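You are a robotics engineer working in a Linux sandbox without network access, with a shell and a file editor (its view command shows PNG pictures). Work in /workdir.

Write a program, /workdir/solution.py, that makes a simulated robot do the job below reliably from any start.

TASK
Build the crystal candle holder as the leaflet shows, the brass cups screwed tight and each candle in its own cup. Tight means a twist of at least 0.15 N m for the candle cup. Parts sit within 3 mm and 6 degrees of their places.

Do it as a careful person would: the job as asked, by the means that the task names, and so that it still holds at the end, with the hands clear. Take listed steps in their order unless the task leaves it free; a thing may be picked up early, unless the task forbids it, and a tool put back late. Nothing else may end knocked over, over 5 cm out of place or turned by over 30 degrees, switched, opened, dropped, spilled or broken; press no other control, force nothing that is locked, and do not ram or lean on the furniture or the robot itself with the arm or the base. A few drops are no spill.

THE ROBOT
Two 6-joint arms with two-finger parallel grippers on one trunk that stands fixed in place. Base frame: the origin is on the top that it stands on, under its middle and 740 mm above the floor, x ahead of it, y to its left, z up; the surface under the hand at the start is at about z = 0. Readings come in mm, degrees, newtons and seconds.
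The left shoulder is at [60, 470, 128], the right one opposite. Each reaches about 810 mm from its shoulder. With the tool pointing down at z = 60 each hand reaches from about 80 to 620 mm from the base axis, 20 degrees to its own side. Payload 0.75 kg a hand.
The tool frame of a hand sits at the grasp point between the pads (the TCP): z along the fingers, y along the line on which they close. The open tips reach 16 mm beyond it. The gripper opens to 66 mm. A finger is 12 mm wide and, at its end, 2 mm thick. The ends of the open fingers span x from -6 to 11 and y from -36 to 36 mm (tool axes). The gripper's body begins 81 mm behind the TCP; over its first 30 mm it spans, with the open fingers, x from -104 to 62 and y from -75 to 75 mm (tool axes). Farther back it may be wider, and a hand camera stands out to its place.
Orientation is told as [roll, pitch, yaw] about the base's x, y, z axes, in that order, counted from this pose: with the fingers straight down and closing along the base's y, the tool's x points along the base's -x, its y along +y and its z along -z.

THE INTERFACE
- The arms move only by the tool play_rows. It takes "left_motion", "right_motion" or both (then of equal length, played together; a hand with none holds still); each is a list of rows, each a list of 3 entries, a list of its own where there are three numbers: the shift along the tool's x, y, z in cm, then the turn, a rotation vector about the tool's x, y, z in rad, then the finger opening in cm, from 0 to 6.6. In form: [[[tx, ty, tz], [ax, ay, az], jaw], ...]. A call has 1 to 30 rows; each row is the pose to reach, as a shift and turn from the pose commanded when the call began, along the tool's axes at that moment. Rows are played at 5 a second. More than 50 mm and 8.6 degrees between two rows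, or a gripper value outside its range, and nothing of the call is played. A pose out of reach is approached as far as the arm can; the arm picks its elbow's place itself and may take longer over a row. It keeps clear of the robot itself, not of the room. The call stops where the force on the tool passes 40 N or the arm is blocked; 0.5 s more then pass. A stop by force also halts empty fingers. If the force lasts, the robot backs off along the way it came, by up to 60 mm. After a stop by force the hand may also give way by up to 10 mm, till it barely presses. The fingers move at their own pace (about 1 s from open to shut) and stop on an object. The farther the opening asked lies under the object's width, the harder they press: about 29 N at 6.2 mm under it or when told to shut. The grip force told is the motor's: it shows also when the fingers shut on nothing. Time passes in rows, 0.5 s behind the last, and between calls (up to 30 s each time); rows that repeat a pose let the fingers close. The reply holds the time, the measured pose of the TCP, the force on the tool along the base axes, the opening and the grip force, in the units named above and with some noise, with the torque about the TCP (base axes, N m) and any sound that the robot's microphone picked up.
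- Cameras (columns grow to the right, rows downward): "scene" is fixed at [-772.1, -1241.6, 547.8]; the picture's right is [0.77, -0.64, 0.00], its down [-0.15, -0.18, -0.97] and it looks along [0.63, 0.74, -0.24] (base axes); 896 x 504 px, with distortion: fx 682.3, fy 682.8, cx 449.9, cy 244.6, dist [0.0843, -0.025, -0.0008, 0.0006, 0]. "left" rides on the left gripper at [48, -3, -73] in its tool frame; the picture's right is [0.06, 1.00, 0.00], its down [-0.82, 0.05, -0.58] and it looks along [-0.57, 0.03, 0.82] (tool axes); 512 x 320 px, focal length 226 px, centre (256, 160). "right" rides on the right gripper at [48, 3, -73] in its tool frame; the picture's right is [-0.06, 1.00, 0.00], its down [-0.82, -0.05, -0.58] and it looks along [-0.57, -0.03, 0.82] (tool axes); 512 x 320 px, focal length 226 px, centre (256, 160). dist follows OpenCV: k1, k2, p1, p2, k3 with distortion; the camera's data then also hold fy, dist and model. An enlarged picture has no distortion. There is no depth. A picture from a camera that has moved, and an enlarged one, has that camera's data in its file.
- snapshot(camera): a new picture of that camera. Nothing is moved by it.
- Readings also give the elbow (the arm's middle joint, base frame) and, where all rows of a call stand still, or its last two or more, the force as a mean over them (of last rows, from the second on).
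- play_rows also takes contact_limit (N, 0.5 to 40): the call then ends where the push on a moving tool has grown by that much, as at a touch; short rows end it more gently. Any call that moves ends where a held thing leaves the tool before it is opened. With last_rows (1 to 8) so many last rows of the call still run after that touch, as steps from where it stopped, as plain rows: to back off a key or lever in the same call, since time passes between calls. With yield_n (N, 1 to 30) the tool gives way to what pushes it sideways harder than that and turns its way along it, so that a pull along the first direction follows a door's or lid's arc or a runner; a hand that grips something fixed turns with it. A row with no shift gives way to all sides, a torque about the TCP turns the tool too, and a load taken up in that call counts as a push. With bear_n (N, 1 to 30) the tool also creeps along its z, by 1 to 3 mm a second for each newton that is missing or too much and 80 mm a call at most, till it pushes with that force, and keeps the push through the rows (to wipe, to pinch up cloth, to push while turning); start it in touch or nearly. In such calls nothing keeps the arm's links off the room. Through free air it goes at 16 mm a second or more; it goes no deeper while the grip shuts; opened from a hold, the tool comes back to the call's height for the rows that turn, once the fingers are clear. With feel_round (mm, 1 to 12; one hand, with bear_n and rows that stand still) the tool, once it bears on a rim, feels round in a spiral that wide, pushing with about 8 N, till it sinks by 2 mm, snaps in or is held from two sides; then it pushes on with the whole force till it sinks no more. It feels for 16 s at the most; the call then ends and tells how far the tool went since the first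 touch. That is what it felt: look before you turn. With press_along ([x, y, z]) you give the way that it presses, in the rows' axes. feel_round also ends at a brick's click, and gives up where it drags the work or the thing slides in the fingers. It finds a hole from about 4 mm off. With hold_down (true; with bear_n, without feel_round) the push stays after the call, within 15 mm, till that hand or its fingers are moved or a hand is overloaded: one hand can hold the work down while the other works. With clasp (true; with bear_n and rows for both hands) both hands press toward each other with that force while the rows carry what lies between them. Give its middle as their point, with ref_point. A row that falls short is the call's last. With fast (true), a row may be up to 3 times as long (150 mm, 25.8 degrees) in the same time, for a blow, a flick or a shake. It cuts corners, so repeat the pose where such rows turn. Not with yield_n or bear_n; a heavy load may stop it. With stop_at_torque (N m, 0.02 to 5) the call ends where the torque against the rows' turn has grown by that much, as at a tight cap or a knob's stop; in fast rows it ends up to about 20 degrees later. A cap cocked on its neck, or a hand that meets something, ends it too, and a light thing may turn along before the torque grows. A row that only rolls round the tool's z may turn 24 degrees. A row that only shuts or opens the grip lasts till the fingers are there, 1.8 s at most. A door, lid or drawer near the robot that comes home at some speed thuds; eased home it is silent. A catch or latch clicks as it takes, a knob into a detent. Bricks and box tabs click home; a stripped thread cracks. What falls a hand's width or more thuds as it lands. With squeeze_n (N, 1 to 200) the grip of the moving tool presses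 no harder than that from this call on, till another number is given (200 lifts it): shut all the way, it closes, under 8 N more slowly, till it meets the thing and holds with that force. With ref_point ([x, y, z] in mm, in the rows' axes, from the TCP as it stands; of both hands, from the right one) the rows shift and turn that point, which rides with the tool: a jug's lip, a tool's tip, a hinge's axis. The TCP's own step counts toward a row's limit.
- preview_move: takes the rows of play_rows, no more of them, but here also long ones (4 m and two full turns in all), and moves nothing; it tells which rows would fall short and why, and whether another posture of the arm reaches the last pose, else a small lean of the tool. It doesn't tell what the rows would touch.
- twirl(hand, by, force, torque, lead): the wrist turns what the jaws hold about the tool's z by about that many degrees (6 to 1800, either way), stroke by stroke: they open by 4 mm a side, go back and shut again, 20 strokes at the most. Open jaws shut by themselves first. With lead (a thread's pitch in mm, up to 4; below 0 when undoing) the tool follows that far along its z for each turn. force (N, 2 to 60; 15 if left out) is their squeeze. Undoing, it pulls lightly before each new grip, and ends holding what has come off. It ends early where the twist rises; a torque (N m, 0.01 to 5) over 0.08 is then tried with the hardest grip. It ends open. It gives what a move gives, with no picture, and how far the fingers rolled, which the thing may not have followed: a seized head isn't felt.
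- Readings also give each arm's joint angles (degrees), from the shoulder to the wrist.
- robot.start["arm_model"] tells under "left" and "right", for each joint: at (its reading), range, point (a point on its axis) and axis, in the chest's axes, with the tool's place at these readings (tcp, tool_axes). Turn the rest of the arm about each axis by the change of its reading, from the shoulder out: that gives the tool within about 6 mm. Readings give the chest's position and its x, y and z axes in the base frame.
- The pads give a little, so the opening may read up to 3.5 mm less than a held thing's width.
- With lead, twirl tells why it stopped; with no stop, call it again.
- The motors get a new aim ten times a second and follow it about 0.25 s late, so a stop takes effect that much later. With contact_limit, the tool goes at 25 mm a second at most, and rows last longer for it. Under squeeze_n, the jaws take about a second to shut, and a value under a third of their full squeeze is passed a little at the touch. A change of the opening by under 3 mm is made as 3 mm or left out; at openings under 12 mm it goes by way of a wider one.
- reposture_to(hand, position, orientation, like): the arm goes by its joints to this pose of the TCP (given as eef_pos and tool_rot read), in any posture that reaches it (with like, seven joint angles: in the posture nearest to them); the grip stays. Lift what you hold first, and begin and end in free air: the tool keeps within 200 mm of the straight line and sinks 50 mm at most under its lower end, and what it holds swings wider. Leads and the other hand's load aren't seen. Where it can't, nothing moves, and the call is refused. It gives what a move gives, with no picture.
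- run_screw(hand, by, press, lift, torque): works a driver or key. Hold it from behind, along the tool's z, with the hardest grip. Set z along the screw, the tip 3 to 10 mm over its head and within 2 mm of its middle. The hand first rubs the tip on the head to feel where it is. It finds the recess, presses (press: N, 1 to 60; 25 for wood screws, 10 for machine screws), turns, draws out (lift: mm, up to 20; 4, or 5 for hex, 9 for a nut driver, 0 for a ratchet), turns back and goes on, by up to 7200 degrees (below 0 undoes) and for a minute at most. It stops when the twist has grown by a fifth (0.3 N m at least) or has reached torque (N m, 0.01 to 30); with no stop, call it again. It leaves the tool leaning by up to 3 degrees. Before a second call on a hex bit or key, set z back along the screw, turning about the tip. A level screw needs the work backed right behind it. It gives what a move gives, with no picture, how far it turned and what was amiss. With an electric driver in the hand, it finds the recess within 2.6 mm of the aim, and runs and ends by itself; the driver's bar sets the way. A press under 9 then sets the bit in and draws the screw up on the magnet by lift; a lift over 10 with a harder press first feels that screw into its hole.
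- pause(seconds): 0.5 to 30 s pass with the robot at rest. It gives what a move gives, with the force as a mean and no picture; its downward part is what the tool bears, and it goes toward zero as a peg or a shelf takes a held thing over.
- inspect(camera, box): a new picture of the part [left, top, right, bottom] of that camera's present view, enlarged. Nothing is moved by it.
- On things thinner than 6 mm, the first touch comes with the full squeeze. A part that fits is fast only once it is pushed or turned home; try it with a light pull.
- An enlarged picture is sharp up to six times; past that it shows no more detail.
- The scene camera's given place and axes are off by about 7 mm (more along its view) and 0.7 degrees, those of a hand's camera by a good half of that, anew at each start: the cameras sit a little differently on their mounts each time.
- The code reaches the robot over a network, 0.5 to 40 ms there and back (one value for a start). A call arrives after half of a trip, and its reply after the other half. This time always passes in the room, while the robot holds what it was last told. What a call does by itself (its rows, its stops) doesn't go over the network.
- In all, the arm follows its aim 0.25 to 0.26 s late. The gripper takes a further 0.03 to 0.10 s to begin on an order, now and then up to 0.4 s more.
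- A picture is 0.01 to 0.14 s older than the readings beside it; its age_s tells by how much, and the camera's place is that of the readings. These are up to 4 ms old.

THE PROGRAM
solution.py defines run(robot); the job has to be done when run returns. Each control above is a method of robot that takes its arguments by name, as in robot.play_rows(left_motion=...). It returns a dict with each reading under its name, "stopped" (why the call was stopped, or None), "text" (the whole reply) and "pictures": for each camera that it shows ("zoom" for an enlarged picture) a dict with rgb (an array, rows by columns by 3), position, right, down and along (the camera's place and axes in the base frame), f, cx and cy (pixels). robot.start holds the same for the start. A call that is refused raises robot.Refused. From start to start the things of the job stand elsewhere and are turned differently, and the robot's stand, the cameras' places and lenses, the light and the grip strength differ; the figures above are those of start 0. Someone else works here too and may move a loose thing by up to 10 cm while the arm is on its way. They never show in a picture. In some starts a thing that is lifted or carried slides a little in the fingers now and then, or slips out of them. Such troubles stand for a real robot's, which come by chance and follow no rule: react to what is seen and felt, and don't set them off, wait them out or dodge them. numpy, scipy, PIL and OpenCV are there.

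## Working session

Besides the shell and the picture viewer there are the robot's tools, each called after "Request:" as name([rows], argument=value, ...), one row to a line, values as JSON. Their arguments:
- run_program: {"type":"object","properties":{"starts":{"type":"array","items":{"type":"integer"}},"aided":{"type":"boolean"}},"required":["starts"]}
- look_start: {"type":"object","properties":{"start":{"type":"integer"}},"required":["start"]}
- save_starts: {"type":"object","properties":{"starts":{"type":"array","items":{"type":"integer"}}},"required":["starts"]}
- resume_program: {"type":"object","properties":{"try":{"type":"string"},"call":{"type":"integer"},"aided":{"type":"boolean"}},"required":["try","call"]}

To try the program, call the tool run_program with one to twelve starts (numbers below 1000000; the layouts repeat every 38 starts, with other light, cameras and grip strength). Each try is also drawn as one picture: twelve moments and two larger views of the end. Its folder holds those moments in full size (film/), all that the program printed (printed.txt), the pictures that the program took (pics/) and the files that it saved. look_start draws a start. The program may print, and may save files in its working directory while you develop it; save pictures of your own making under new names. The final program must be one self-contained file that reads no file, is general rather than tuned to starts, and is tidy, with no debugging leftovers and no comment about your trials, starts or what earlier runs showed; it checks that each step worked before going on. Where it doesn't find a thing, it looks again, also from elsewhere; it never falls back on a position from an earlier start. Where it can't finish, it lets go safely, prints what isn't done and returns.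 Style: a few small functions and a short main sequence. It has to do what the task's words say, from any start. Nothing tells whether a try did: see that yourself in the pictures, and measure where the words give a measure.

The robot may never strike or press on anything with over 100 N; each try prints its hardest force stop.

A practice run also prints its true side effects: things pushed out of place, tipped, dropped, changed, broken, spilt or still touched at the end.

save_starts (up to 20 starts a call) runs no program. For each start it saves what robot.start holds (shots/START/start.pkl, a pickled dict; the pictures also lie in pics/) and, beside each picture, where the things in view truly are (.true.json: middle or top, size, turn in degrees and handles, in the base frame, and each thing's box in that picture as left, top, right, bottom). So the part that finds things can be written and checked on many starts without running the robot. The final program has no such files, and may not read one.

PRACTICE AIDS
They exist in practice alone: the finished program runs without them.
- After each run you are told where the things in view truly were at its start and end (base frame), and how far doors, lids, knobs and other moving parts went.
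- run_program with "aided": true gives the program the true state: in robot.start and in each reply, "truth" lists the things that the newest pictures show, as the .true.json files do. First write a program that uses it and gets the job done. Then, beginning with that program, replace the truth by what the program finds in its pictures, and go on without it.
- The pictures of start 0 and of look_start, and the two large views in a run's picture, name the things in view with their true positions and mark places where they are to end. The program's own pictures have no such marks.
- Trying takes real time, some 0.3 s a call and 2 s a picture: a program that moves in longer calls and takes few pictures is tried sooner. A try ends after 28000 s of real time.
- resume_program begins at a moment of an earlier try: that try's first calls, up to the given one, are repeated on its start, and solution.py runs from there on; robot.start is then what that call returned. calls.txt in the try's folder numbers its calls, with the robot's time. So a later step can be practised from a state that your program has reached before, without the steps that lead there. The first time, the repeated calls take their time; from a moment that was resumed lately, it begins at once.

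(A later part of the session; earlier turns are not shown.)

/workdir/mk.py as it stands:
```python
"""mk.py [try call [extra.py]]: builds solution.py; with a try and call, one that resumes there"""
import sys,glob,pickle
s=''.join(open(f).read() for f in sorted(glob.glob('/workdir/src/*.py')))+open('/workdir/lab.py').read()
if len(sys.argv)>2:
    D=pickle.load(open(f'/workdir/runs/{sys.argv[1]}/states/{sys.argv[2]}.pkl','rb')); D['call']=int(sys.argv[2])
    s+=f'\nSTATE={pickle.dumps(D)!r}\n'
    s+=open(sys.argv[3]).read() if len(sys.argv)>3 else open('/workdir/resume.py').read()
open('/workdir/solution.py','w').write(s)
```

```bash
cd /workdir && wc -l src/*.py lab.py mk.py && cat src/a_kin.py src/b_arm.py
```

```text
  125 src/a_kin.py
  255 src/b_arm.py
  113 src/c_calib.py
  182 src/d_shape.py
   92 src/e_room.py
  212 src/f_find.py
  119 src/g_bench.py
  133 src/h_plan.py
  370 src/i_work.py
  108 lab.py
    8 mk.py
 1717 total
import collections
import contextlib
import functools
import itertools

import cv2
import numpy as np
from scipy import ndimage, optimize
from scipy.spatial.transform import Rotation

# ---------------------------------------------------------------- geometry (mm, radians)

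X, Y, UP = np.eye(3)
DOWN = np.diag([-1.0, 1.0, -1.0])
rad = np.radians
norm = np.linalg.norm


def unit(v):
    return v / np.maximum(norm(v, axis=-1, keepdims=True), 1e-9)


def turn(rotvec):
    return cv2.Rodrigues(np.asarray(rotvec, float))[0]


def rotvec(R):
    return Rotation.from_matrix(R).as_rotvec()


def angle(a, b):
    return np.arccos(np.clip(unit(a) @ unit(b), -1, 1))


def swing(a, b):
    """The shortest rotation that takes direction a to direction b."""
    axis = np.cross(a, b)
    return turn(unit(axis if norm(axis) > 1e-6 else across(a)[0]) * angle(a, b))


def across(axis):
    """Two unit vectors square to the axis and to each other."""
    u = unit(np.cross(axis, X if abs(axis[0]) < 0.8 else Y))
    return u, np.cross(axis, u)


def frame(position, R=np.eye(3)):
    T = np.eye(4)
    T[:3, :3], T[:3, 3] = R, position
    return T


def apply(T, points):
    return np.asarray(points) @ T[:3, :3].T + T[:3, 3]


def inverse(T):
    return frame(-T[:3, 3] @ T[:3, :3], T[:3, :3].T)


def shifted(T, by):
    return frame(T[:3, 3] + by, T[:3, :3])


def between(A, B, share):
    R = A[:3, :3] @ turn(share * rotvec(A[:3, :3].T @ B[:3, :3]))
    return frame(A[:3, 3] + share * (B[:3, 3] - A[:3, 3]), R)


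def gap(A, B):
    """Distance and angle between two poses."""
    cosine = (np.trace(A[:3, :3].T @ B[:3, :3]) - 1) / 2
    return norm(A[:3, 3] - B[:3, 3]), np.arccos(np.clip(cosine, -1, 1))


# ---------------------------------------------------------------- the arms' kinematics

UPPER, FORE, HAND, BEND = 305.85, 300.0, 199.85, rad(11.227)
SHOULDER = {"left": np.array([60.0, 470, 128]), "right": np.array([60.0, -470, 128])}
SENSE = {"left": np.array([-1, 1, 1, -1, 1, -1]), "right": np.ones(6)}
LOWEST, HIGHEST = rad([-170, -100, 19, -170, 8, -172]), rad([170, 68, 175, 170, 125, 172])


def chain(side, q):
    """Tool pose, and a point on and the direction of each joint's axis."""
    waist = turn(q[0] * UP)
    shoulder = SHOULDER[side]
    elbow = shoulder + UPPER * (waist @ turn((q[1] + BEND) * Y))[:, 2]
    fore = waist @ turn((q[1] + q[2]) * Y)
    wrist = elbow + FORE * fore[:, 2]
    pitch = fore @ turn(q[3] * UP) @ turn(q[4] * Y)
    R = pitch @ turn(q[5] * UP)
    points = np.array([shoulder, shoulder, elbow, wrist, wrist, wrist])
    axes = np.array([UP, waist[:, 1], waist[:, 1], fore[:, 2], pitch[:, 1], R[:, 2]])
    return frame(wrist + HAND * R[:, 2], R), points, axes


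def forward(side, q):
    return chain(side, q)[0]


def solve(side, T):
    """Joint angles for a tool pose; beyond reach, those of the stretched arm."""
    w = T[:3, 3] - HAND * T[:3, 2] - SHOULDER[side]
    d = np.clip(norm(w), 20, UPPER + FORE - 1e-6)
    waist, lean = np.arctan2(w[1], w[0]), np.arctan2(norm(w[:2]), w[2])
    upper = lean - np.arccos((UPPER ** 2 + d * d - FORE ** 2) / (2 * UPPER * d))
    fore = lean + np.arccos((FORE ** 2 + d * d - UPPER ** 2) / (2 * FORE * d))
    M = (turn(waist * UP) @ turn(fore * Y)).T @ T[:3, :3]
    return np.array([waist, upper - BEND, fore - upper + BEND, np.arctan2(M[1, 2], M[0, 2]),
                     np.arccos(np.clip(M[2, 2], -1, 1)), np.arctan2(M[2, 1], -M[2, 0])])


def sag(side, q):
    """How far the soft joints hang below their command."""
    T, points, axes = chain(side, q)
    loads = [(0.8, points[1:3].mean(0), 2), (0.7, points[2:4].mean(0), 3),
             (0.8, points[3] + 80 * T[:3, 2], 6)]
    torque = np.zeros(6)
    for mass, centre, joints in loads:
        levers = np.cross(centre - points[:joints], -9.81e-3 * mass * UP)
        torque[:joints] += (levers * axes[:joints]).sum(1)
    return torque * rad([0, 0.19, 0.19, 1.0, 1.0, 0])


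# ---------------------------------------------------------------- moving and looking

OPEN = 66.0
FRICTION, MOST_TRIM = rad([0.2, 0.5, 0.22, 0.08, 0.1, 0.15]), rad([0.6, 1.5, 1.5, 0.6, 0.8, 0.6])


class Trouble(Exception):
    """A step did not work out."""


def camera_mount(side):
    s = 1 if side == "left" else -1
    axes = np.array([[0.0605 * s, 0.9982, 0], [-0.8165, 0.0495 * s, -0.5753], [-0.5743, 0.0348 * s, 0.8179]])
    return frame([47.7, -2.8 * s, -72.6], Rotation.from_matrix(axes.T).as_matrix())


def fingers(jaw):
    """The corners of cross sections of the two fingers, from the tip back, in the tool's axes."""
    sections = [(16, -5.5, 6, 0, 2), (-5, -12.5, 13, 2, 13), (-25, -20, 21, 4.5, 22), (-35, -24, 29, 6, 26),
                (-46, -25, 29, 7, 28), (-62, -21, 24, 7, 28)]
    corners = [[(x, jaw / 2 + y, z) for x in xs for y in (inner, outer)] for z, *xs, inner, outer in sections]
    return np.array([corners, np.multiply(corners, [1, -1, 1])])


class Picture:
    """A hand camera's picture, put together from one or more tiles, with the camera's calibrated pose."""

    def __init__(self, arm, tiles):
        first = tiles[0]
        self.side, self.q, self.jaw = arm.side, arm.read_joints(), arm.width()
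        self.f, self.centre = first["f"], np.array([first["cx"], first["cy"]]) - 0.5
        corners = np.round([(first["cy"] - tile["cy"], first["cx"] - tile["cx"]) for tile in tiles]).astype(int)
        rows, columns = first["rgb"].shape[:2]
        self.rgb = np.zeros((*corners.max(0) + (rows, columns), 3), np.uint8)
        self.seamless = np.zeros(self.rgb.shape[:2], np.uint8)
        for (v, u), tile in zip(corners, tiles):
            self.rgb[v:v + rows, u:u + columns] = tile["rgb"]
            self.seamless[v + 2:v + rows - 2, u + 2:u + columns - 2] = 1
        axes = Rotation.from_matrix(np.c_[first["right"], first["down"], first["along"]]).as_matrix()
        self.read = frame(first["position"], axes) @ inverse(camera_mount(arm.side))
        self.place(arm)

    def place(self, arm):
        self.tool = arm.corrected(self.read, self.q)
        self.pose = self.tool @ arm.mount()
        self.eye = self.pose[:3, 3]

    def project(self, points):
        c = (points - self.eye) @ self.pose[:3, :3]
        return c[..., :2] / np.maximum(c[..., 2:], 1e-3) * self.f + self.centre

    def rays(self, pixels):
        c = (np.asarray(pixels, float) - self.centre) / self.f
        return c @ self.pose[:3, :2].T + self.pose[:3, 2]

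    def on_level(self, pixels, z):
        rays = self.rays(pixels)
        return self.eye + rays * (z - self.eye[2]) / rays[..., 2:]

    def clear(self):
        """Where the fingers do not block the view."""
        clear = self.seamless.copy()
        for finger in self.project(apply(self.tool, fingers(self.jaw))).astype(np.int32):
            for piece in zip(finger, finger[1:]):
                cv2.fillConvexPoly(clear, cv2.convexHull(np.concatenate(piece)), 0)
        return cv2.erode(clear, np.ones((5, 5)), borderValue=0) > 0

    def shows(self, points):
        u, v = np.clip(self.project(points), 0, np.array(self.clear.shape[::-1]) - 1).astype(int).T
        return self.clear[v, u].T

    def edges(self):
        """Edges as complex numbers (angle: twice the gradient's, size: up to 1), at ever coarser scales."""
        colour = cv2.GaussianBlur(np.log(self.rgb.astype(np.float32) + 12), (0, 0), 1.0)
        gx, gy = (cv2.Sobel(colour, cv2.CV_32F, *order, scale=1 / 8) for order in ((1, 0), (0, 1)))
        field = np.dstack([(gx * gx - gy * gy).sum(2), (2 * gx * gy).sum(2)])
        size = norm(field, axis=-1)
        floor = 6 * np.median(size[self.clear]) + 1e-4
        levels = [field * (self.clear / (cv2.dilate(size, np.ones((5, 5))) + floor))[..., None]]
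        for gain in (1.5, 1.7, 1.8, 1.8, 1.8):
            levels.append(gain * cv2.pyrDown(levels[-1]))
        return levels

    def edges_at(self, pixels, blur):
        level = int(np.clip(np.round(np.log2(blur)), 0, len(self.edges) - 1))
        values = cv2.remap(self.edges[level], (pixels / 2 ** level).astype(np.float32), None, cv2.INTER_LINEAR)
        return values.view(np.complex64)[..., 0]


class Arm:
    """One arm. Poses are true ones: the calibration in `error` turns readings into them."""

    reading = None  # the robot's last reply, which tells of both arms

    def __init__(self, robot, side):
        self.robot, self.side, Arm.reading = robot, side, robot.start
        self.error = np.zeros(17)  # joint zeros, base shift, camera shift, camera turn, base tilt
        self.jaw, self.aim, self.held = OPEN, None, None
        self.heading, self.trim = np.zeros((2, 6))  # each joint's last direction, and what its command lacked

    def get(self, name):
        return np.array(self.reading[f"{self.side}_{name}"], float)

    def width(self):
        return float(self.get("grip_width"))

    def read_joints(self):
        return rad(np.delete(self.get("joint angles"), 2)) * SENSE[self.side]

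    def read_pose(self):
        R = Rotation.from_euler("xyz", self.get("tool_rot"), degrees=True).as_matrix()
        return frame(self.get("eef_pos"), R @ DOWN)

    def corrected(self, read, q):
        return self.pose_at(q) @ inverse(forward(self.side, q)) @ read

    def base(self):
        tilt, foot = turn(np.r_[self.error[15:], 0]), SHOULDER[self.side] * [1, 1, 0]
        return frame(foot - tilt @ foot + self.error[6:9], tilt)

    def mount(self):
        nominal = camera_mount(self.side)
        return frame(nominal[:3, 3] + self.error[9:12], turn(self.error[12:15]) @ nominal[:3, :3])

    def pose(self):
        return self.corrected(self.read_pose(), self.read_joints())

    def joints(self, T=None):
        """The joint readings at which the tool truly stands at T (default: where it is)."""
        T = self.pose() if T is None else T
        return solve(self.side, inverse(self.base()) @ T) - self.error[:6]

    def pose_at(self, q):
        return self.base() @ forward(self.side, q + self.error[:6])

    def ask(self, name, **arguments):
        try:
            return getattr(self.robot, name)(**arguments)
        except self.robot.Refused as refusal:
            raise Trouble(f"{name} was refused: {refusal}") from None

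    def call(self, name, **arguments):
        Arm.reading = self.ask(name, **arguments)
        return self.reading["stopped"]

    def anchor(self):
        """In free air: command the pose that holds the arm where it is, so that the command is known."""
        self.call("pause", seconds=0.5)
        q = self.read_joints()
        q = np.clip(q - sag(self.side, q), LOWEST - rad([4, 3, 2, 4, 4, 2]), HIGHEST + rad([4, 1, 2, 4, 0.5, 2]))
        self.aim, (self.heading, self.trim) = forward(self.side, q), np.zeros((2, 6))
        angles = Rotation.from_matrix(self.aim[:3, :3] @ DOWN).as_euler("xyz", degrees=True)
        with contextlib.suppress(Trouble):
            self.call("reposture_to", hand=self.side, position=self.aim[:3, 3].tolist(), orientation=angles.tolist(),
                      like=np.insert(np.degrees(q * SENSE[self.side]), 2, 0).tolist())

    def rows(self, aims):
        rows, last = [], np.zeros(3)
        for T in inverse(self.aim) @ aims:
            short = rotvec(T[:3, :3])
            last = min(short, short - 2 * np.pi * unit(short), key=lambda way: norm(way - last))
            rows.append([(T[:3, 3] / 10).tolist(), last.tolist(), self.jaw / 10])
        return {f"{self.side}_motion": rows}

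    def play(self, aims, **options):
        """Command these poses, one a row. Tells whether the torque that was asked for has ended the move."""
        for first in range(0, len(aims), 30):
            stopped = self.call("play_rows", **self.rows(aims[first:first + 30]), **options)
            self.aim = aims[first:first + 30][-1]
            if stopped or "out of reach" in self.reading["text"]:
                self.anchor()
                if "torque grew" in str(stopped):
                    return True
                raise Trouble(f"the {self.side} arm was stopped: {stopped or 'out of reach'}")
        return False

    def may_go(self, *legs):
        """Whether the robot, which keeps clear of its own body, would go through these joint readings."""
        way = [leg[i] for leg in legs for i in np.unique(np.linspace(0, len(leg) - 1, 30 // len(legs)).astype(int))]
        aims = [forward(self.side, q - sag(self.side, q)) for q in way]
        return "every row is in reach" in self.ask("preview_move", **self.rows(aims))["text"]

    def follow(self, way, step=35.0, **options):
        """Go through these joint readings, making up for sag, friction and the last errors."""
        here, command, aims = self.joints(), solve(self.side, self.aim), []
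        for q in way:
            need = np.tanh((q - here) / rad(0.1))
            self.heading += np.abs(need) * (np.sign(need) - self.heading)
            self.trim *= np.exp(-np.abs(q - here).max() / rad(40))
            goal = q - sag(self.side, q) + FRICTION * self.heading + self.trim
            goal[2] = max(goal[2], BEND + rad(4))
            aims += rows_between(self.side, command, goal, step)
            here, command = q, goal
        self.play(aims, **options)
        self.trim = np.clip(self.trim + 0.6 * (here - self.joints()), -MOST_TRIM, MOST_TRIM)

    def straight(self, T, step=35.0, **options):
        """Move the tool to T in a straight line."""
        self.follow(self.line(self.pose(), T, min(step, 15)), step, **options)

    def line(self, A, B, step=15.0):
        distance, turned = gap(A, B)
        count = int(max(distance / step, turned / 0.1)) + 1
        return [self.joints(between(A, B, (i + 1) / count)) for i in range(count)]

    def settle(self, T, within, step=8.0):
        """Move the tool to T and nudge it until it stands there; sideways errors count most."""
        for _ in range(10):
            if norm((self.pose() - T)[:3, 3] * [1, 1, 0.5]) < within and gap(self.pose(), T)[1] < rad(2):
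                return
            self.straight(T, step)

    def roll(self, by, sink=0.0, **options):
        """Turn the tool about its own axis while it sinks along it."""
        shares = np.linspace(0, 1, int(by / rad(8)) + 2)[1:]
        return self.play([self.aim @ frame(share * sink * UP, turn(share * by * UP)) for share in shares], **options)

    def eased(self, T):
        """T, leaned outward as far as it takes for the elbow to stay bent."""
        hinge = unit(np.cross(T[:3, 3] - SHOULDER[self.side], UP))
        leaned = (frame(T[:3, 3], turn(lean * hinge) @ T[:3, :3]) for lean in rad(np.arange(9)))
        return next((P for P in leaned if self.joints(P)[2] > rad(28)), T)

    def set_jaw(self, opening, **options):
        self.jaw = float(opening)
        self.play([self.aim], **options)

    def look(self, *boxes):
        replies = [self.ask("inspect", camera=self.side, box=[int(v) for v in box]) for box in boxes]
        return Picture(self, [reply["pictures"]["zoom"] for reply in replies])

    def look_around(self):
        """The upper two thirds of the camera's view, enlarged three times."""
        self.call("pause", seconds=0.5)
        return self.look(*[(x, y, x + 171, y + 107) for x in (0, 170, 341) for y in (0, 106)])

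    def look_at(self, point, radius):
        """An enlarged picture of what lies within radius of the point."""
        c = apply(inverse(self.pose() @ self.mount()), point)
        half = np.clip(225.7 * radius * norm(c) / max(c[2], 1) ** 2, 27, 160) * np.array([1.6, 1])
        middle = np.clip(225.7 * c[:2] / max(c[2], 1) + [256, 160], half, [512, 320] - half)
        return self.look(np.r_[middle - half, middle + half].round())


def rows_between(side, q0, q1, step):
    """Poses from q0 to q1 by the joints, near enough to each other to be rows."""
    for count in itertools.count(1):
        poses = [forward(side, q0 + (q1 - q0) * i / count) for i in range(count + 1)]
        gaps = np.array([gap(a, b) for a, b in zip(poses, poses[1:])])
        if gaps[:, 0].max() < max(step, 10) * 1.3 and gaps[:, 1].max() < 0.14:
            return poses[1:]
```

```bash
cd /workdir && cat src/e_room.py src/h_plan.py
```

```text
# ---------------------------------------------------------------- keeping clear of things

def block(centre, half, radius=0.0, R=np.eye(3)):
    """A box, widened in its own plan by a radius: with no half sizes in x and y, a cylinder."""
    return np.r_[centre, half, radius, R.ravel()]


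def box(low, high):
    return block(np.add(low, high) / 2, np.subtract(high, low) / 2)


def envelope(part):
    shape = part.shape
    middle = part.centre + part.axis * (shape.top + shape.bottom) / 2
    return block(middle, [0, 0, (shape.top - shape.bottom) / 2], shape.radius, swing(UP, part.axis))


def distances(points, blocks):
    """How far each point lies outside the nearest block."""
    nearest = np.full(points.shape[:-1], np.inf)
    for b in blocks:
        x, y, z = np.moveaxis(np.abs((points - b[:3]) @ b[7:].reshape(3, 3)) - b[3:6], -1, 0)
        flat = np.hypot(np.maximum(x, 0), np.maximum(y, 0)) + np.minimum(np.maximum(x, y), 0) - b[6]
        outside = np.hypot(np.maximum(flat, 0), np.maximum(z, 0)) + np.minimum(np.maximum(flat, z), 0)
        nearest = np.minimum(nearest, outside)
    return nearest


def hand_spheres(jaw, held=None):
    """Spheres (x, y, z, radius in the tool's axes) that cover the hand and what it holds."""
    finger = [(-3.5, 3.5, 1.5, 13.5, 2.5), (-5, 5.5, 4, 6, 4), (-7.5, 8, 7.5, -5, 6), (-10, 11, 11, -16, 8),
              (-13, 15, 14, -28, 10), (-14, 18, 17, -42, 12), (-10, 12, 17, -58, 13), (-10, 12, 17, -74, 13)]
    spheres = [(x, side * (jaw / 2 + y), z, r) for *xs, y, z, r in finger for x in xs for side in (-1, 1)]
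    spheres += [(x, y, -85, 13) for x in (-11, 11) for y in np.linspace(-63, 63, 9)]
    spheres += [(x, side * y, -101, 12) for x, y in ((30, 45), (50, 25)) for side in (-1, 1)]
    spheres += [(0, 0, z, 32) for z in (-115, -150, -190)] + [(52, 0, -84, 15), (32, 0, -87, 7)]
    spheres += [(x, y, z, 18) for x, z in ((-100, -108), (-80, -120)) for y in (-10, 10)]
    spheres += [(-55, 0, -130, 18), (-30, 0, -95, 10)]
    if held:
        u, v = across(held.axis)
        ring = [0 * u] + [held.shape.radius * (np.cos(a) * u + np.sin(a) * v) for a in np.arange(8) * np.pi / 4]
        levels = np.linspace(held.shape.bottom, held.shape.top, 3)
        spheres += [(*(held.centre + z * held.axis + out), 0) for z in levels for out in ring]
    return np.array(spheres, float)


def clearances(arm, way, spheres, blocks):
    """For each of these joint readings, the room left round the fingertips and round the rest of the arm."""
    centres = []
    for q in way:
        tool, joints, _ = chain(arm.side, q + arm.error[:6])
        centres.append(np.r_[apply(tool, spheres[:, :3]), np.linspace(joints[2], joints[3], 8)])
    room = distances(apply(arm.base(), centres), blocks) - np.r_[spheres[:, 3], 50, np.full(7, 32)]
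    return room[:, :8].min(1), room[:, 8:].min(1)


def joint_room(q):
    """How far, in degrees, the joints are from the ends of their ranges."""
    return np.degrees(np.minimum(q - LOWEST, HIGHEST - q).min(axis=-1))


def spaced(corners):
    """Joint readings close to each other along straight pieces."""
    reach = np.array([550, 600, 450, 220, 220, 120])
    return np.concatenate([np.linspace(a, b, int(norm((b - a) * reach) / 15) + 2) for a, b in zip(corners, corners[1:])])


def routes(arm, goal, spheres, blocks, margin=22.0):
    """Clear ways to the goal (joint readings), each given by its corners: first the plain ones."""
    start, random = arm.joints(), np.random.default_rng(0)
    ends = np.minimum(*clearances(arm, [start, goal], spheres, blocks)) - 2
    if ends[1] < -3:
        return

    def raised(q, lift, scatter):
        T = shifted(arm.pose_at(q), lift * UP)
        wrist = apply(T, -HAND * UP) - SHOULDER[arm.side]
        T = shifted(T, -unit(wrist) * np.clip(norm(wrist) - 0.97 * (UPPER + FORE), 0, lift))
        return arm.joints(T) + random.normal(size=6) * scatter

    plain = sorted(itertools.product((0, 50, 110, 180, 260), repeat=2), key=sum)
    tries = [(*lifts, 0, widening) for widening in (0.15, 0.03) for lifts in plain]
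    tries += [(*random.uniform(0, 260, 2), rad(scatter), 0.05) for scatter in np.linspace(3, 25, 300)]
    for first, last, scatter, widening in tries:
        corners = np.clip([raised(start, first, scatter), raised(goal, last, scatter)], LOWEST + 0.05, HIGHEST - 0.02)
        way = spaced([start, *corners, goal])
        gone = np.r_[0, np.cumsum(norm(np.diff([forward(arm.side, q)[:3, 3] for q in way], axis=0), axis=1))]
        needed = np.minimum(margin, np.minimum(ends[0] + widening * gone, ends[1] + widening * (gone[-1] - gone)))
        if np.all(np.minimum(*clearances(arm, way, spheres, blocks)) > needed):
            yield [start, *corners, goal]


# ---------------------------------------------------------------- choosing how to hold a part

# A grip: the height on the part's axis and the depth between the fingers at which it is held,
# and the angle between the two. Grips at a slant let a rod pass the gripper's body and give more reach.
SLANTS = (0, 15, -15, 25, -30, 35, 45, 55)
GRIPS = {BALL: [(0, 6, slant) for slant in SLANTS], SPOOL: [(3, 9, slant) for slant in SLANTS],
         DISH: [(4.2, 9, slant) for slant in SLANTS], CUP: [(7, 7, slant) for slant in SLANTS],
         CANDLE: [(22, 4, slant) for slant in SLANTS[:6]] + [(5, 10, slant) for slant in (45, 55, -45, -55)]}
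AZIMUTHS = rad(np.arange(0, 360, 15))
LOOK_BACK, LIFT, HOVER, RETREAT = 65.0, 35.0, 15.0, 45.0


def backed(T, distance):
    return shifted(T, -distance * T[:3, 2])


def opening(shape):
    return min(OPEN, 2 * shape.radius + 14)


def grasp_pose(part, grip, azimuth):
    height, depth, slant = grip
    lean = turn(np.arctan2(part.axis[1], part.axis[0]) * UP) @ turn(angle(part.axis, UP) * Y)
    R = lean @ turn(azimuth * UP) @ turn(-rad(slant) * Y) @ DOWN
    return frame(part.centre + height * part.axis - depth * R[:, 2], R)


def ease(arm, poses, jaw, blocks):
    """How comfortably the arm takes these poses: up to 1, and 0 where it cannot."""
    way = np.array([arm.joints(T) for T in poses])
    slack = joint_room(way).min()
    if slack < 3 or np.abs(np.diff(way, axis=0)).max() > 1:
        return 0.0
    tips, rest = (room.min() for room in clearances(arm, way, hand_spheres(jaw), blocks))
    if tips < 1 or rest < 3:
        return 0.0
    return min(1, slack / 20) * min(1, 0.3 + rest / 22) * min(1, 0.6 + tips / 15)


def near(blocks, point):
    """The blocks that matter for work at this point: those close by, and the tall ones."""
    return [b for b in blocks if distances(point, [b]) < 200 or b[2] + b[5] > 80]


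def holding(held, goal, azimuth):
    """The tool pose that stands the held part (given in the tool's axes) upright at the goal."""
    R = turn(azimuth * UP) @ swing(DOWN @ held.axis, UP) @ DOWN
    return frame(goal.centre - R @ held.centre, R)


def ways_to_take(bench, arm, part, grip):
    """The tool poses in which the arm can take the part with this grip, each with its ease."""
    blocks, ways = near(bench.obstacles(arm, without=part), part.centre), []
    sides = [part, Part(part.shape, part.centre, -part.axis)] if part.shape in (BALL, SPOOL) else [part]
    for T in (grasp_pose(side, grip, azimuth) for side in sides if side.axis[2] > -0.7 for azimuth in AZIMUTHS):
        if T[2, 2] < -0.5:
            poses = [backed(T, LOOK_BACK), backed(T, 30), backed(T, 12), T, shifted(T, LIFT * UP)]
            ways.append((ease(arm, poses, opening(part.shape), blocks), T))
    return [way for way in ways if way[0] > 0]


def way_to_put(bench, arm, held, goal):
    """The ease and the azimuth of the best way to bring the held part down to its goal."""
    blocks, ways = near(bench.obstacles(arm), goal.centre), []
    for azimuth in AZIMUTHS:
        T = holding(held, goal, azimuth)
        poses = [arm.eased(shifted(T, (bench.entry(goal) + HOVER) * UP))]
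        poses += [shifted(T, up * UP) for up in np.linspace(bench.entry(goal) + 2, 0, 4)]
        poses += [arm.eased(backed(T, distance)) for distance in (20, RETREAT)]
        ways.append((ease(arm, poses, opening(goal.shape), blocks), azimuth))
    return max(ways)


Plan = collections.namedtuple("Plan", "ease arm part pose goal")


def plans(bench, arms, parts, goal):
    """Ways to bring one of the parts to the goal in one go, easiest first; after a setback, in a looser order."""
    found = []
    for arm, grip in itertools.product(arms, GRIPS[goal.shape]):
        held = goal.moved(inverse(grasp_pose(goal, grip, 0)))
        put_ease = way_to_put(bench, arm, held, goal)[0] * (1 - 0.002 * abs(grip[2] - 10))
        for part in parts if put_ease > 0 else ():
            whim = np.random.uniform(max(0.5, 1 - 0.2 * bench.setbacks), 1)
            found += [Plan(put_ease * take_ease * whim, arm, part, T, goal)
                      for take_ease, T in ways_to_take(bench, arm, part, grip)]
    return sorted(found, key=lambda plan: -plan.ease)


def detours(bench, arms, parts, goal):
    """Ways to stand one of the parts on a free spot from which it can be brought to the goal."""
    found = []
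    for spot in bench.free_spots(goal.shape)[:12] if parts else ():
        onward = plans(bench, arms, [spot], goal)
        if onward:
            first = plans(bench, arms, parts, spot)
            found += [plan._replace(ease=plan.ease * onward[0].ease) for plan in first]
            if first and first[0].ease * onward[0].ease > 0.6:
                break
    return sorted(found, key=lambda plan: -plan.ease)


def choose(bench, arms, parts, goal):
    """A plan that the robot accepts, with the route to its first look."""
    def in_order():
        direct = plans(bench, arms, parts, goal)
        yield from [plan for plan in direct if plan.ease > 0.3][:30]
        yield from detours(bench, arms, parts, goal)[:60]
        yield from [plan for plan in direct if plan.ease <= 0.3][:30]

    for plan in in_order():
        arm, look = plan.arm, backed(plan.pose, LOOK_BACK)
        arm.jaw = opening(goal.shape)
        for route in itertools.islice(routes(arm, arm.joints(look), hand_spheres(OPEN), bench.obstacles(arm)), 1):
            lifted = shifted(plan.pose, (LIFT + 10) * UP)
            if arm.may_go(spaced(route), arm.line(look, plan.pose) + arm.line(plan.pose, lifted)):
                return plan, route
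    raise Trouble(f"no {goal.shape.name} is within reach")


def way_to_screw(bench, arm, cup):
    """The ease of working on the cup from above, the pose in which strokes begin, and their angle."""
    q = arm.joints(backed(arm.eased(frame(cup.centre + 10 * UP, DOWN)), 8))
    circle = [np.r_[q[:5], wrist] for wrist in rad(np.arange(-115, 116, 5))]
    tips, rest = clearances(arm, circle, hand_spheres(opening(CUP)), near(bench.obstacles(arm), cup.centre))
    runs, _ = ndimage.label((tips > 1) & (rest > 9))
    if not runs.any() or joint_room(circle[0]) < 3:
        return 0.0, None, 0.0
    longest = np.nonzero(runs == np.bincount(runs)[1:].argmax() + 1)[0]
    T, stroke = arm.pose_at(circle[longest[0]]), circle[longest[-1]][5] - circle[longest[0]][5]
    return min(stroke, 2) * min(1, joint_room(circle[0]) / 25) / (1 + 20 * angle(T[:3, 2], -UP)), T, stroke
```

```bash
cd /workdir && cat src/i_work.py
```

```text
# ---------------------------------------------------------------- handling the parts

class Replan(Trouble):
    """A part lies otherwise than was thought."""


def travel(bench, arm, goal):
    """Go to these joint readings, clear of everything."""
    for route in itertools.islice(routes(arm, goal, hand_spheres(arm.jaw, arm.held), bench.obstacles(arm)), 12):
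        if arm.may_go(spaced(route)):
            return arm.follow(route[1:])
    raise Trouble(f"the {arm.side} arm has no free way")


def park(bench, arms, but=None):
    for arm in arms:
        if arm is not but and np.abs(arm.joints() - PARKED).max() > rad(3):
            travel(bench, arm, PARKED)


def holds(arm):
    return arm.held is not None and -7 < arm.width() - 2 * arm.held.shape.radius < 2.5


def locate(bench, part, pictures):
    """The part as these close pictures show it."""
    seen = refit(part, pictures, 2)
    if part.shape is not CANDLE or part.axis[2] < 1:
        seen = max(seen, examine([part.shape], part.centre[:2], bench.mat, pictures, reach=10, step=0.7), key=merit)
    if agreement([seen], pictures[-1:], np.zeros((1, 6)), 0.1)[0] < 0.16:
        bench.empty.append(part.centre)
        raise Trouble(f"a {part.shape.name} is not where it was seen")
    bench.replace(part, seen)
    alike = abs(seen.axis @ part.axis) if part.shape in (BALL, SPOOL) else seen.axis @ part.axis
    if norm(seen.centre - part.centre) > 6 or alike < np.cos(rad(12)):
        raise Replan
    return seen


def take(bench, plan, route):
    """Look at the part on the way in, grip it and lift it."""
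    arm, part, T, pictures = plan.arm, plan.part, plan.pose, []
    arm.follow(route[1:])
    for back in (LOOK_BACK, 25):
        arm.settle(backed(T, back), within=4, step=15)
        pictures.append(arm.look_at(part.centre, max(part.shape.radius + 20, part.shape.top + 8)))
        seen = locate(bench, part, pictures)
        R = swing(part.axis * np.sign(part.axis @ seen.axis), seen.axis)
        T, part = frame(seen.centre + R @ (T[:3, 3] - part.centre), R @ T[:3, :3]), seen
    arm.settle(T, within=1.0)
    arm.set_jaw(0, squeeze_n=200)
    arm.held = part.moved(inverse(arm.pose()))
    arm.held.axis, arm.held.centre[1] = -arm.held.axis * np.sign(arm.held.axis[2]), 0
    if not holds(arm):
        raise Trouble(f"the {arm.side} hand has missed the {part.shape.name}")
    bench.replace(part, None)
    arm.straight(shifted(T, LIFT * UP), step=10)


def look_in_hand(arm):
    """Note where the part now sits between the fingers, in which it may have slid or turned."""
    if not holds(arm):
        raise Trouble(f"the {arm.side} hand has lost its part")
    shape = arm.held.shape
    picture = arm.look_at(apply(arm.pose(), arm.held.centre), max(shape.radius, shape.top) + 12)
    picture.clear = picture.seamless > 0
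    R, expected = picture.tool[:3, :3].T, arm.held.moved(picture.tool)
    spread = np.block([[R * [[2], [0.5], [2]], np.zeros((3, 3))], [np.zeros((2, 3)), R[:2] * [[0.015], [0.05]]]])
    guesses = [arm.held.nudged([x, 0, z, 0, tilt / 20, 0]) for x, z, tilt in itertools.product((-4, 0, 4), repeat=3)]
    fits = [fit([guess.moved(picture.tool)], [picture], spread, outermost if shape is BALL else agreement)[0] for guess in guesses]
    best = max(fits, key=lambda part: part.score - 0.006 * norm(part.centre - expected.centre) - 0.2 * angle(part.axis, expected.axis))
    arm.held = best.moved(inverse(picture.tool))


def let_go(arm, shape):
    """Open the fingers and back away."""
    arm.set_jaw(opening(shape))
    arm.held = None
    arm.straight(arm.eased(backed(arm.pose(), RETREAT)), step=10)


def seated(goal, pictures, within=2.5):
    """The part as the pictures show it at its goal, or None if it is not there."""
    if goal.shape is CANDLE:
        seen, within = fit_part(goal, pictures, freedom(1, 0.02)), 6
    else:
        seen = fit_part(goal, pictures, freedom([1, 1, 2], 0.03))
    off = seen.centre - goal.centre
    plain = seen.score > (0.25 if len(pictures) == 1 else 0.19)
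    return seen if plain and norm(off[:2]) < 4.5 and abs(off[2]) < within else None


def check_seat(arm, goal, within=2.5):
    seen = seated(goal, [arm.look_at(goal.centre, max(goal.shape.radius, goal.shape.top) + 15)], within)
    if seen is None:
        raise Trouble(f"the {goal.shape.name} is not in its place")
    return seen


def offset(arm, goal):
    """How far beside and how far above its goal the held part is."""
    off = apply(arm.pose(), arm.held.centre) - goal.centre
    return norm(off[:2]), off[2]


def above(arm, goal, azimuth, height):
    """The tool pose that has the held part upright at this height above its goal."""
    return shifted(holding(arm.held, goal, azimuth), height * UP)


def line_up(bench, arm, goal):
    """Bring the held part just over the rod's tip, the cup or the free spot. Returns the hand's azimuth."""
    entry = bench.entry(goal)
    for _ in range(3):
        comfort, azimuth = way_to_put(bench, arm, arm.held, goal)
        if not comfort:
            break
        hover = arm.eased(above(arm, goal, azimuth, entry + HOVER))
        travel(bench, arm, arm.joints(hover))
        look_in_hand(arm)
        if gap(hover, arm.eased(above(arm, goal, azimuth, entry + HOVER)))[1] < rad(6):
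            arm.settle(arm.eased(above(arm, goal, azimuth, entry + 7)), within=1.5, step=4)
            arm.settle(above(arm, goal, azimuth, entry + 2), within=0.8, step=3)
            return azimuth
    raise Trouble(f"the {goal.shape.name} sits badly in the hand")


def thread(arm, goal, azimuth, entry):
    """Start the held part onto its rod or into its cup; where it meets a rim, feel for the hole."""
    deepest = min(8, entry + 1)
    for depth in (1, 4, deepest):
        arm.straight(above(arm, goal, azimuth, entry - depth), step=2)
    if offset(arm, goal)[1] > entry - deepest / 2:
        arm.call("play_rows", **arm.rows([arm.aim]), bear_n=4, feel_round=5, press_along=(-UP @ arm.aim[:3, :3]).tolist())
        arm.anchor()
    beside, height = offset(arm, goal)
    if beside > 5 or height > entry - deepest / 2 or not holds(arm):
        raise Trouble(f"the {goal.shape.name} does not go on")


def put(bench, arm, goal):
    """Bring the held part down to its goal (on a rod, in a cup or on the bench) and let go."""
    azimuth = line_up(bench, arm, goal)
    if bench.entry(goal):
        thread(arm, goal, azimuth, bench.entry(goal))
    down = shifted(arm.pose(), -(offset(arm, goal)[1] + 1) * UP)
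    for _ in range(4):
        arm.straight(down, step=7)
        if offset(arm, goal)[1] < 1:
            break
    if offset(arm, goal)[0] > 7:
        raise Trouble(f"the {goal.shape.name} has come down beside its place")
    let_go(arm, goal.shape)
    return check_seat(arm, goal)


def bring(bench, arms, goal, rod):
    """Bring a part to the goal, by way of a free spot where it cannot be done in one go."""
    for _ in range(5):
        plan, route = choose(bench, arms, bench.parts_for(goal.shape, rod), goal)
        park(bench, arms, but=plan.arm)
        try:
            take(bench, plan, route)
        except Replan:
            continue
        seen = put(bench, plan.arm, plan.goal)
        if plan.goal is goal:
            return
        bench.add(seen, rod)
    raise Trouble(f"no {goal.shape.name} could be taken")


# ---------------------------------------------------------------- screwing the cups

SEATED, TIGHT = 0.12, 0.27  # N m; the latter as read, with the wrist's own friction in it


def grip_cup(arm, T, squeeze):
    arm.follow([arm.joints(T)])
    arm.settle(T, within=1.2, step=4)
    arm.set_jaw(0, squeeze_n=squeeze)
    if abs(arm.width() - 2 * CUP.radius) > 3:
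        raise Trouble("the fingers have missed the cup")
    return arm.pose()


def strays(arm, start):
    """Fingers that slip on a seated cup roll the hand off to the side."""
    return norm((arm.pose() - start)[:2, 3]) > 4


def run_down(arm, T, stroke):
    """Turn the cup clockwise with a light grip, stroke by stroke, until it meets its seat."""
    for _ in range(int(rad(1500) / stroke)):
        start = grip_cup(arm, T, squeeze=16)
        met = arm.roll(stroke, sink=1.0, stop_at_torque=SEATED) or strays(arm, start)
        arm.set_jaw(opening(CUP))
        if met:
            return


def tighten(arm, T):
    """Turn the cup in small steps with the full grip. Tells whether the twist has risen to tight."""
    start = grip_cup(arm, T, squeeze=200)
    for _ in range(14):
        arm.roll(rad(3))
        twist = arm.get("wrist_torque")[2]
        if twist > TIGHT or strays(arm, start):
            break
    arm.set_jaw(opening(CUP))
    return twist > TIGHT


def screw(bench, arms, rod):
    """Screw the cup that rests on this rod down and tight."""
    cup = bench.stacks[rod][-1]
    (comfort, T, stroke), arm = max(((way_to_screw(bench, arm, cup), arm) for arm in arms), key=lambda way: way[0][0])
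    if not comfort:
        raise Trouble(f"no hand can turn the {rod} cup")
    park(bench, arms, but=arm)
    arm.jaw = opening(CUP)
    travel(bench, arm, arm.joints(arm.eased(backed(T, 32))))
    T = shifted(T, (check_seat(arm, cup, within=6).centre - cup.centre) * [1, 1, 0])
    arm.settle(arm.eased(backed(T, 24)), within=2)
    for _ in range(5):
        run_down(arm, T, stroke)
        if tighten(arm, T):
            let_go(arm, CUP)
            return check_seat(arm, cup, within=1.8)
    let_go(arm, CUP)
    raise Trouble(f"the {rod} cup does not get tight")


# ---------------------------------------------------------------- looking over the bench, and mishaps

def survey(arm, go, scatter):
    """Pictures of the arm's half of the bench from high up; with a scatter, from other places each time."""
    views = []
    for posture in SURVEY[arm.side]:
        try:
            go(np.minimum(rad(posture + np.random.uniform(-scatter, scatter, 6) * [1, 0.3, 0.3, 1, 1, 3]), HIGHEST - 0.1))
            views.append(arm.look_around())
        except Trouble as trouble:
            print(trouble)
    go(PARKED)
    return views


def get_to_know(arms):
    """Raise the hands, calibrate the arms and find everything on the bench."""
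    for arm in arms:
        arm.anchor()
        arm.follow([arm.joints() + rad([0, -25, 25, 0, 0, 0]) * (arm.joints()[2] < rad(50))])
        arm.straight(shifted(arm.pose(), UP * max(0, 280 - arm.pose()[2, 3])))
        arm.follow([PARKED])
    for scatter in (0, 3, 3):
        try:
            views = [survey(arm, lambda q: arm.follow([q]), scatter) for arm in arms]
            for arm, pictures in zip(arms, views):
                calibrate(arm, pictures)
            align(arms, sum(views, []))
            return Bench(sum(views, []))
        except Trouble as trouble:
            print(trouble)
    raise Trouble("the things on the bench could not be found")


def set_aside(bench, arm, rod):
    """Lift the held part off the rod that it may be on, and stand it on a free spot."""
    rise = bench.entry(arm.held.moved(arm.pose())) + HOVER
    arm.straight(arm.eased(shifted(arm.pose(), max(rise, 0) * UP)), step=7)
    look_in_hand(arm)
    for spot in bench.free_spots(arm.held.shape):
        if way_to_put(bench, arm, arm.held, spot)[0] > 0.2:
            return bench.add(put(bench, arm, spot), rod)
    raise Trouble(f"there is no place to put the {arm.held.shape.name} down")


def recover(bench, arms, rod):
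    """Empty the hands and look over the bench again. Returns the new pictures."""
    for _ in range(3):
        try:
            for arm in arms:
                arm.anchor()
                if holds(arm):
                    set_aside(bench, arm, rod)
                elif arm.jaw == 0:
                    let_go(arm, arm.held.shape if arm.held else CUP)
            park(bench, arms)
            pictures = sum((survey(arm, lambda q: travel(bench, arm, q), 6) for arm in arms), [])
            bench.follow_holder(pictures)
            return pictures
        except Trouble as trouble:
            print(trouble)
    raise Trouble("the hands could not be cleared")


def give_up(bench, arms):
    """Lower what a hand still holds until it rests on something, let go, and take the hands away."""
    for arm in arms:
        with contextlib.suppress(Trouble):
            if holds(arm):
                arm.straight(shifted(arm.pose(), -apply(arm.pose(), arm.held.centre)[2] * UP), step=8, contact_limit=10)
        with contextlib.suppress(Trouble):
            if arm.jaw == 0:
                let_go(arm, BALL)
            park(bench, [arm])


# ---------------------------------------------------------------- the job

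STEPS = [(BALL, "tall"), (BALL, "medium"), (BALL, "short"), (SPOOL, "tall"), (SPOOL, "medium"), (BALL, "tall"),
         (BALL, "medium"), (SPOOL, "tall"), (BALL, "tall"), (DISH, "tall"), (DISH, "medium"), (DISH, "short"),
         (CUP, "short"), (CUP, "medium"), (CUP, "tall"), (CANDLE, "short"), (CANDLE, "medium"), (CANDLE, "tall")]


def assemble(bench, arms, shape, rod):
    """Put the next part on this rod, and screw it tight if it is a cup."""
    stack, below, loose = bench.stacks[rod], list(bench.stacks[rod]), THREAD * (shape is CUP)
    for bench.setbacks in range(6):
        try:
            for arm in arms:
                arm.anchor()
            if stack == below:
                bring(bench, arms, bench.seat(shape, rod, raised=loose), rod)
                stack.append(bench.seat(shape, rod))
            if shape is CUP:
                screw(bench, arms, rod)
            return
        except Trouble as trouble:
            print(trouble)
        pictures = recover(bench, arms, rod)
        stack[:] = below
        if seated(bench.seat(shape, rod, raised=loose / 2), pictures, within=2.5 + loose / 2):
            stack.append(bench.seat(shape, rod))
        bench.take_stock(pictures)
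    raise Trouble(f"the {shape.name} could not be put on the {rod} rod")


def remaining(stacks):
    """The steps that are still to be done."""
    return [(shape, rod) for n, (shape, rod) in enumerate(STEPS) if sum(r == rod for _, r in STEPS[:n]) >= len(stacks[rod])]


def check_candles(bench, arms):
    """Look over the finished holder, and note a candle that has not stayed in its cup."""
    pictures = recover(bench, arms, None)
    for stack in bench.stacks.values():
        if not seated(stack[-1], pictures):
            stack.pop()
            bench.take_stock(pictures)


def run(robot):
    arms, bench = [Arm(robot, side) for side in SHOULDER], None
    try:
        bench = get_to_know(arms)
        for _ in range(3):
            for shape, rod in remaining(bench.stacks):
                assemble(bench, arms, shape, rod)
            check_candles(bench, arms)
            if not remaining(bench.stacks):
                return
    except Trouble as trouble:
        print(trouble)
    if bench:
        give_up(bench, arms)
    print("Not done:", ", ".join(f"{shape.name} on the {rod} rod" for shape, rod in (remaining(bench.stacks) if bench else STEPS)))
```

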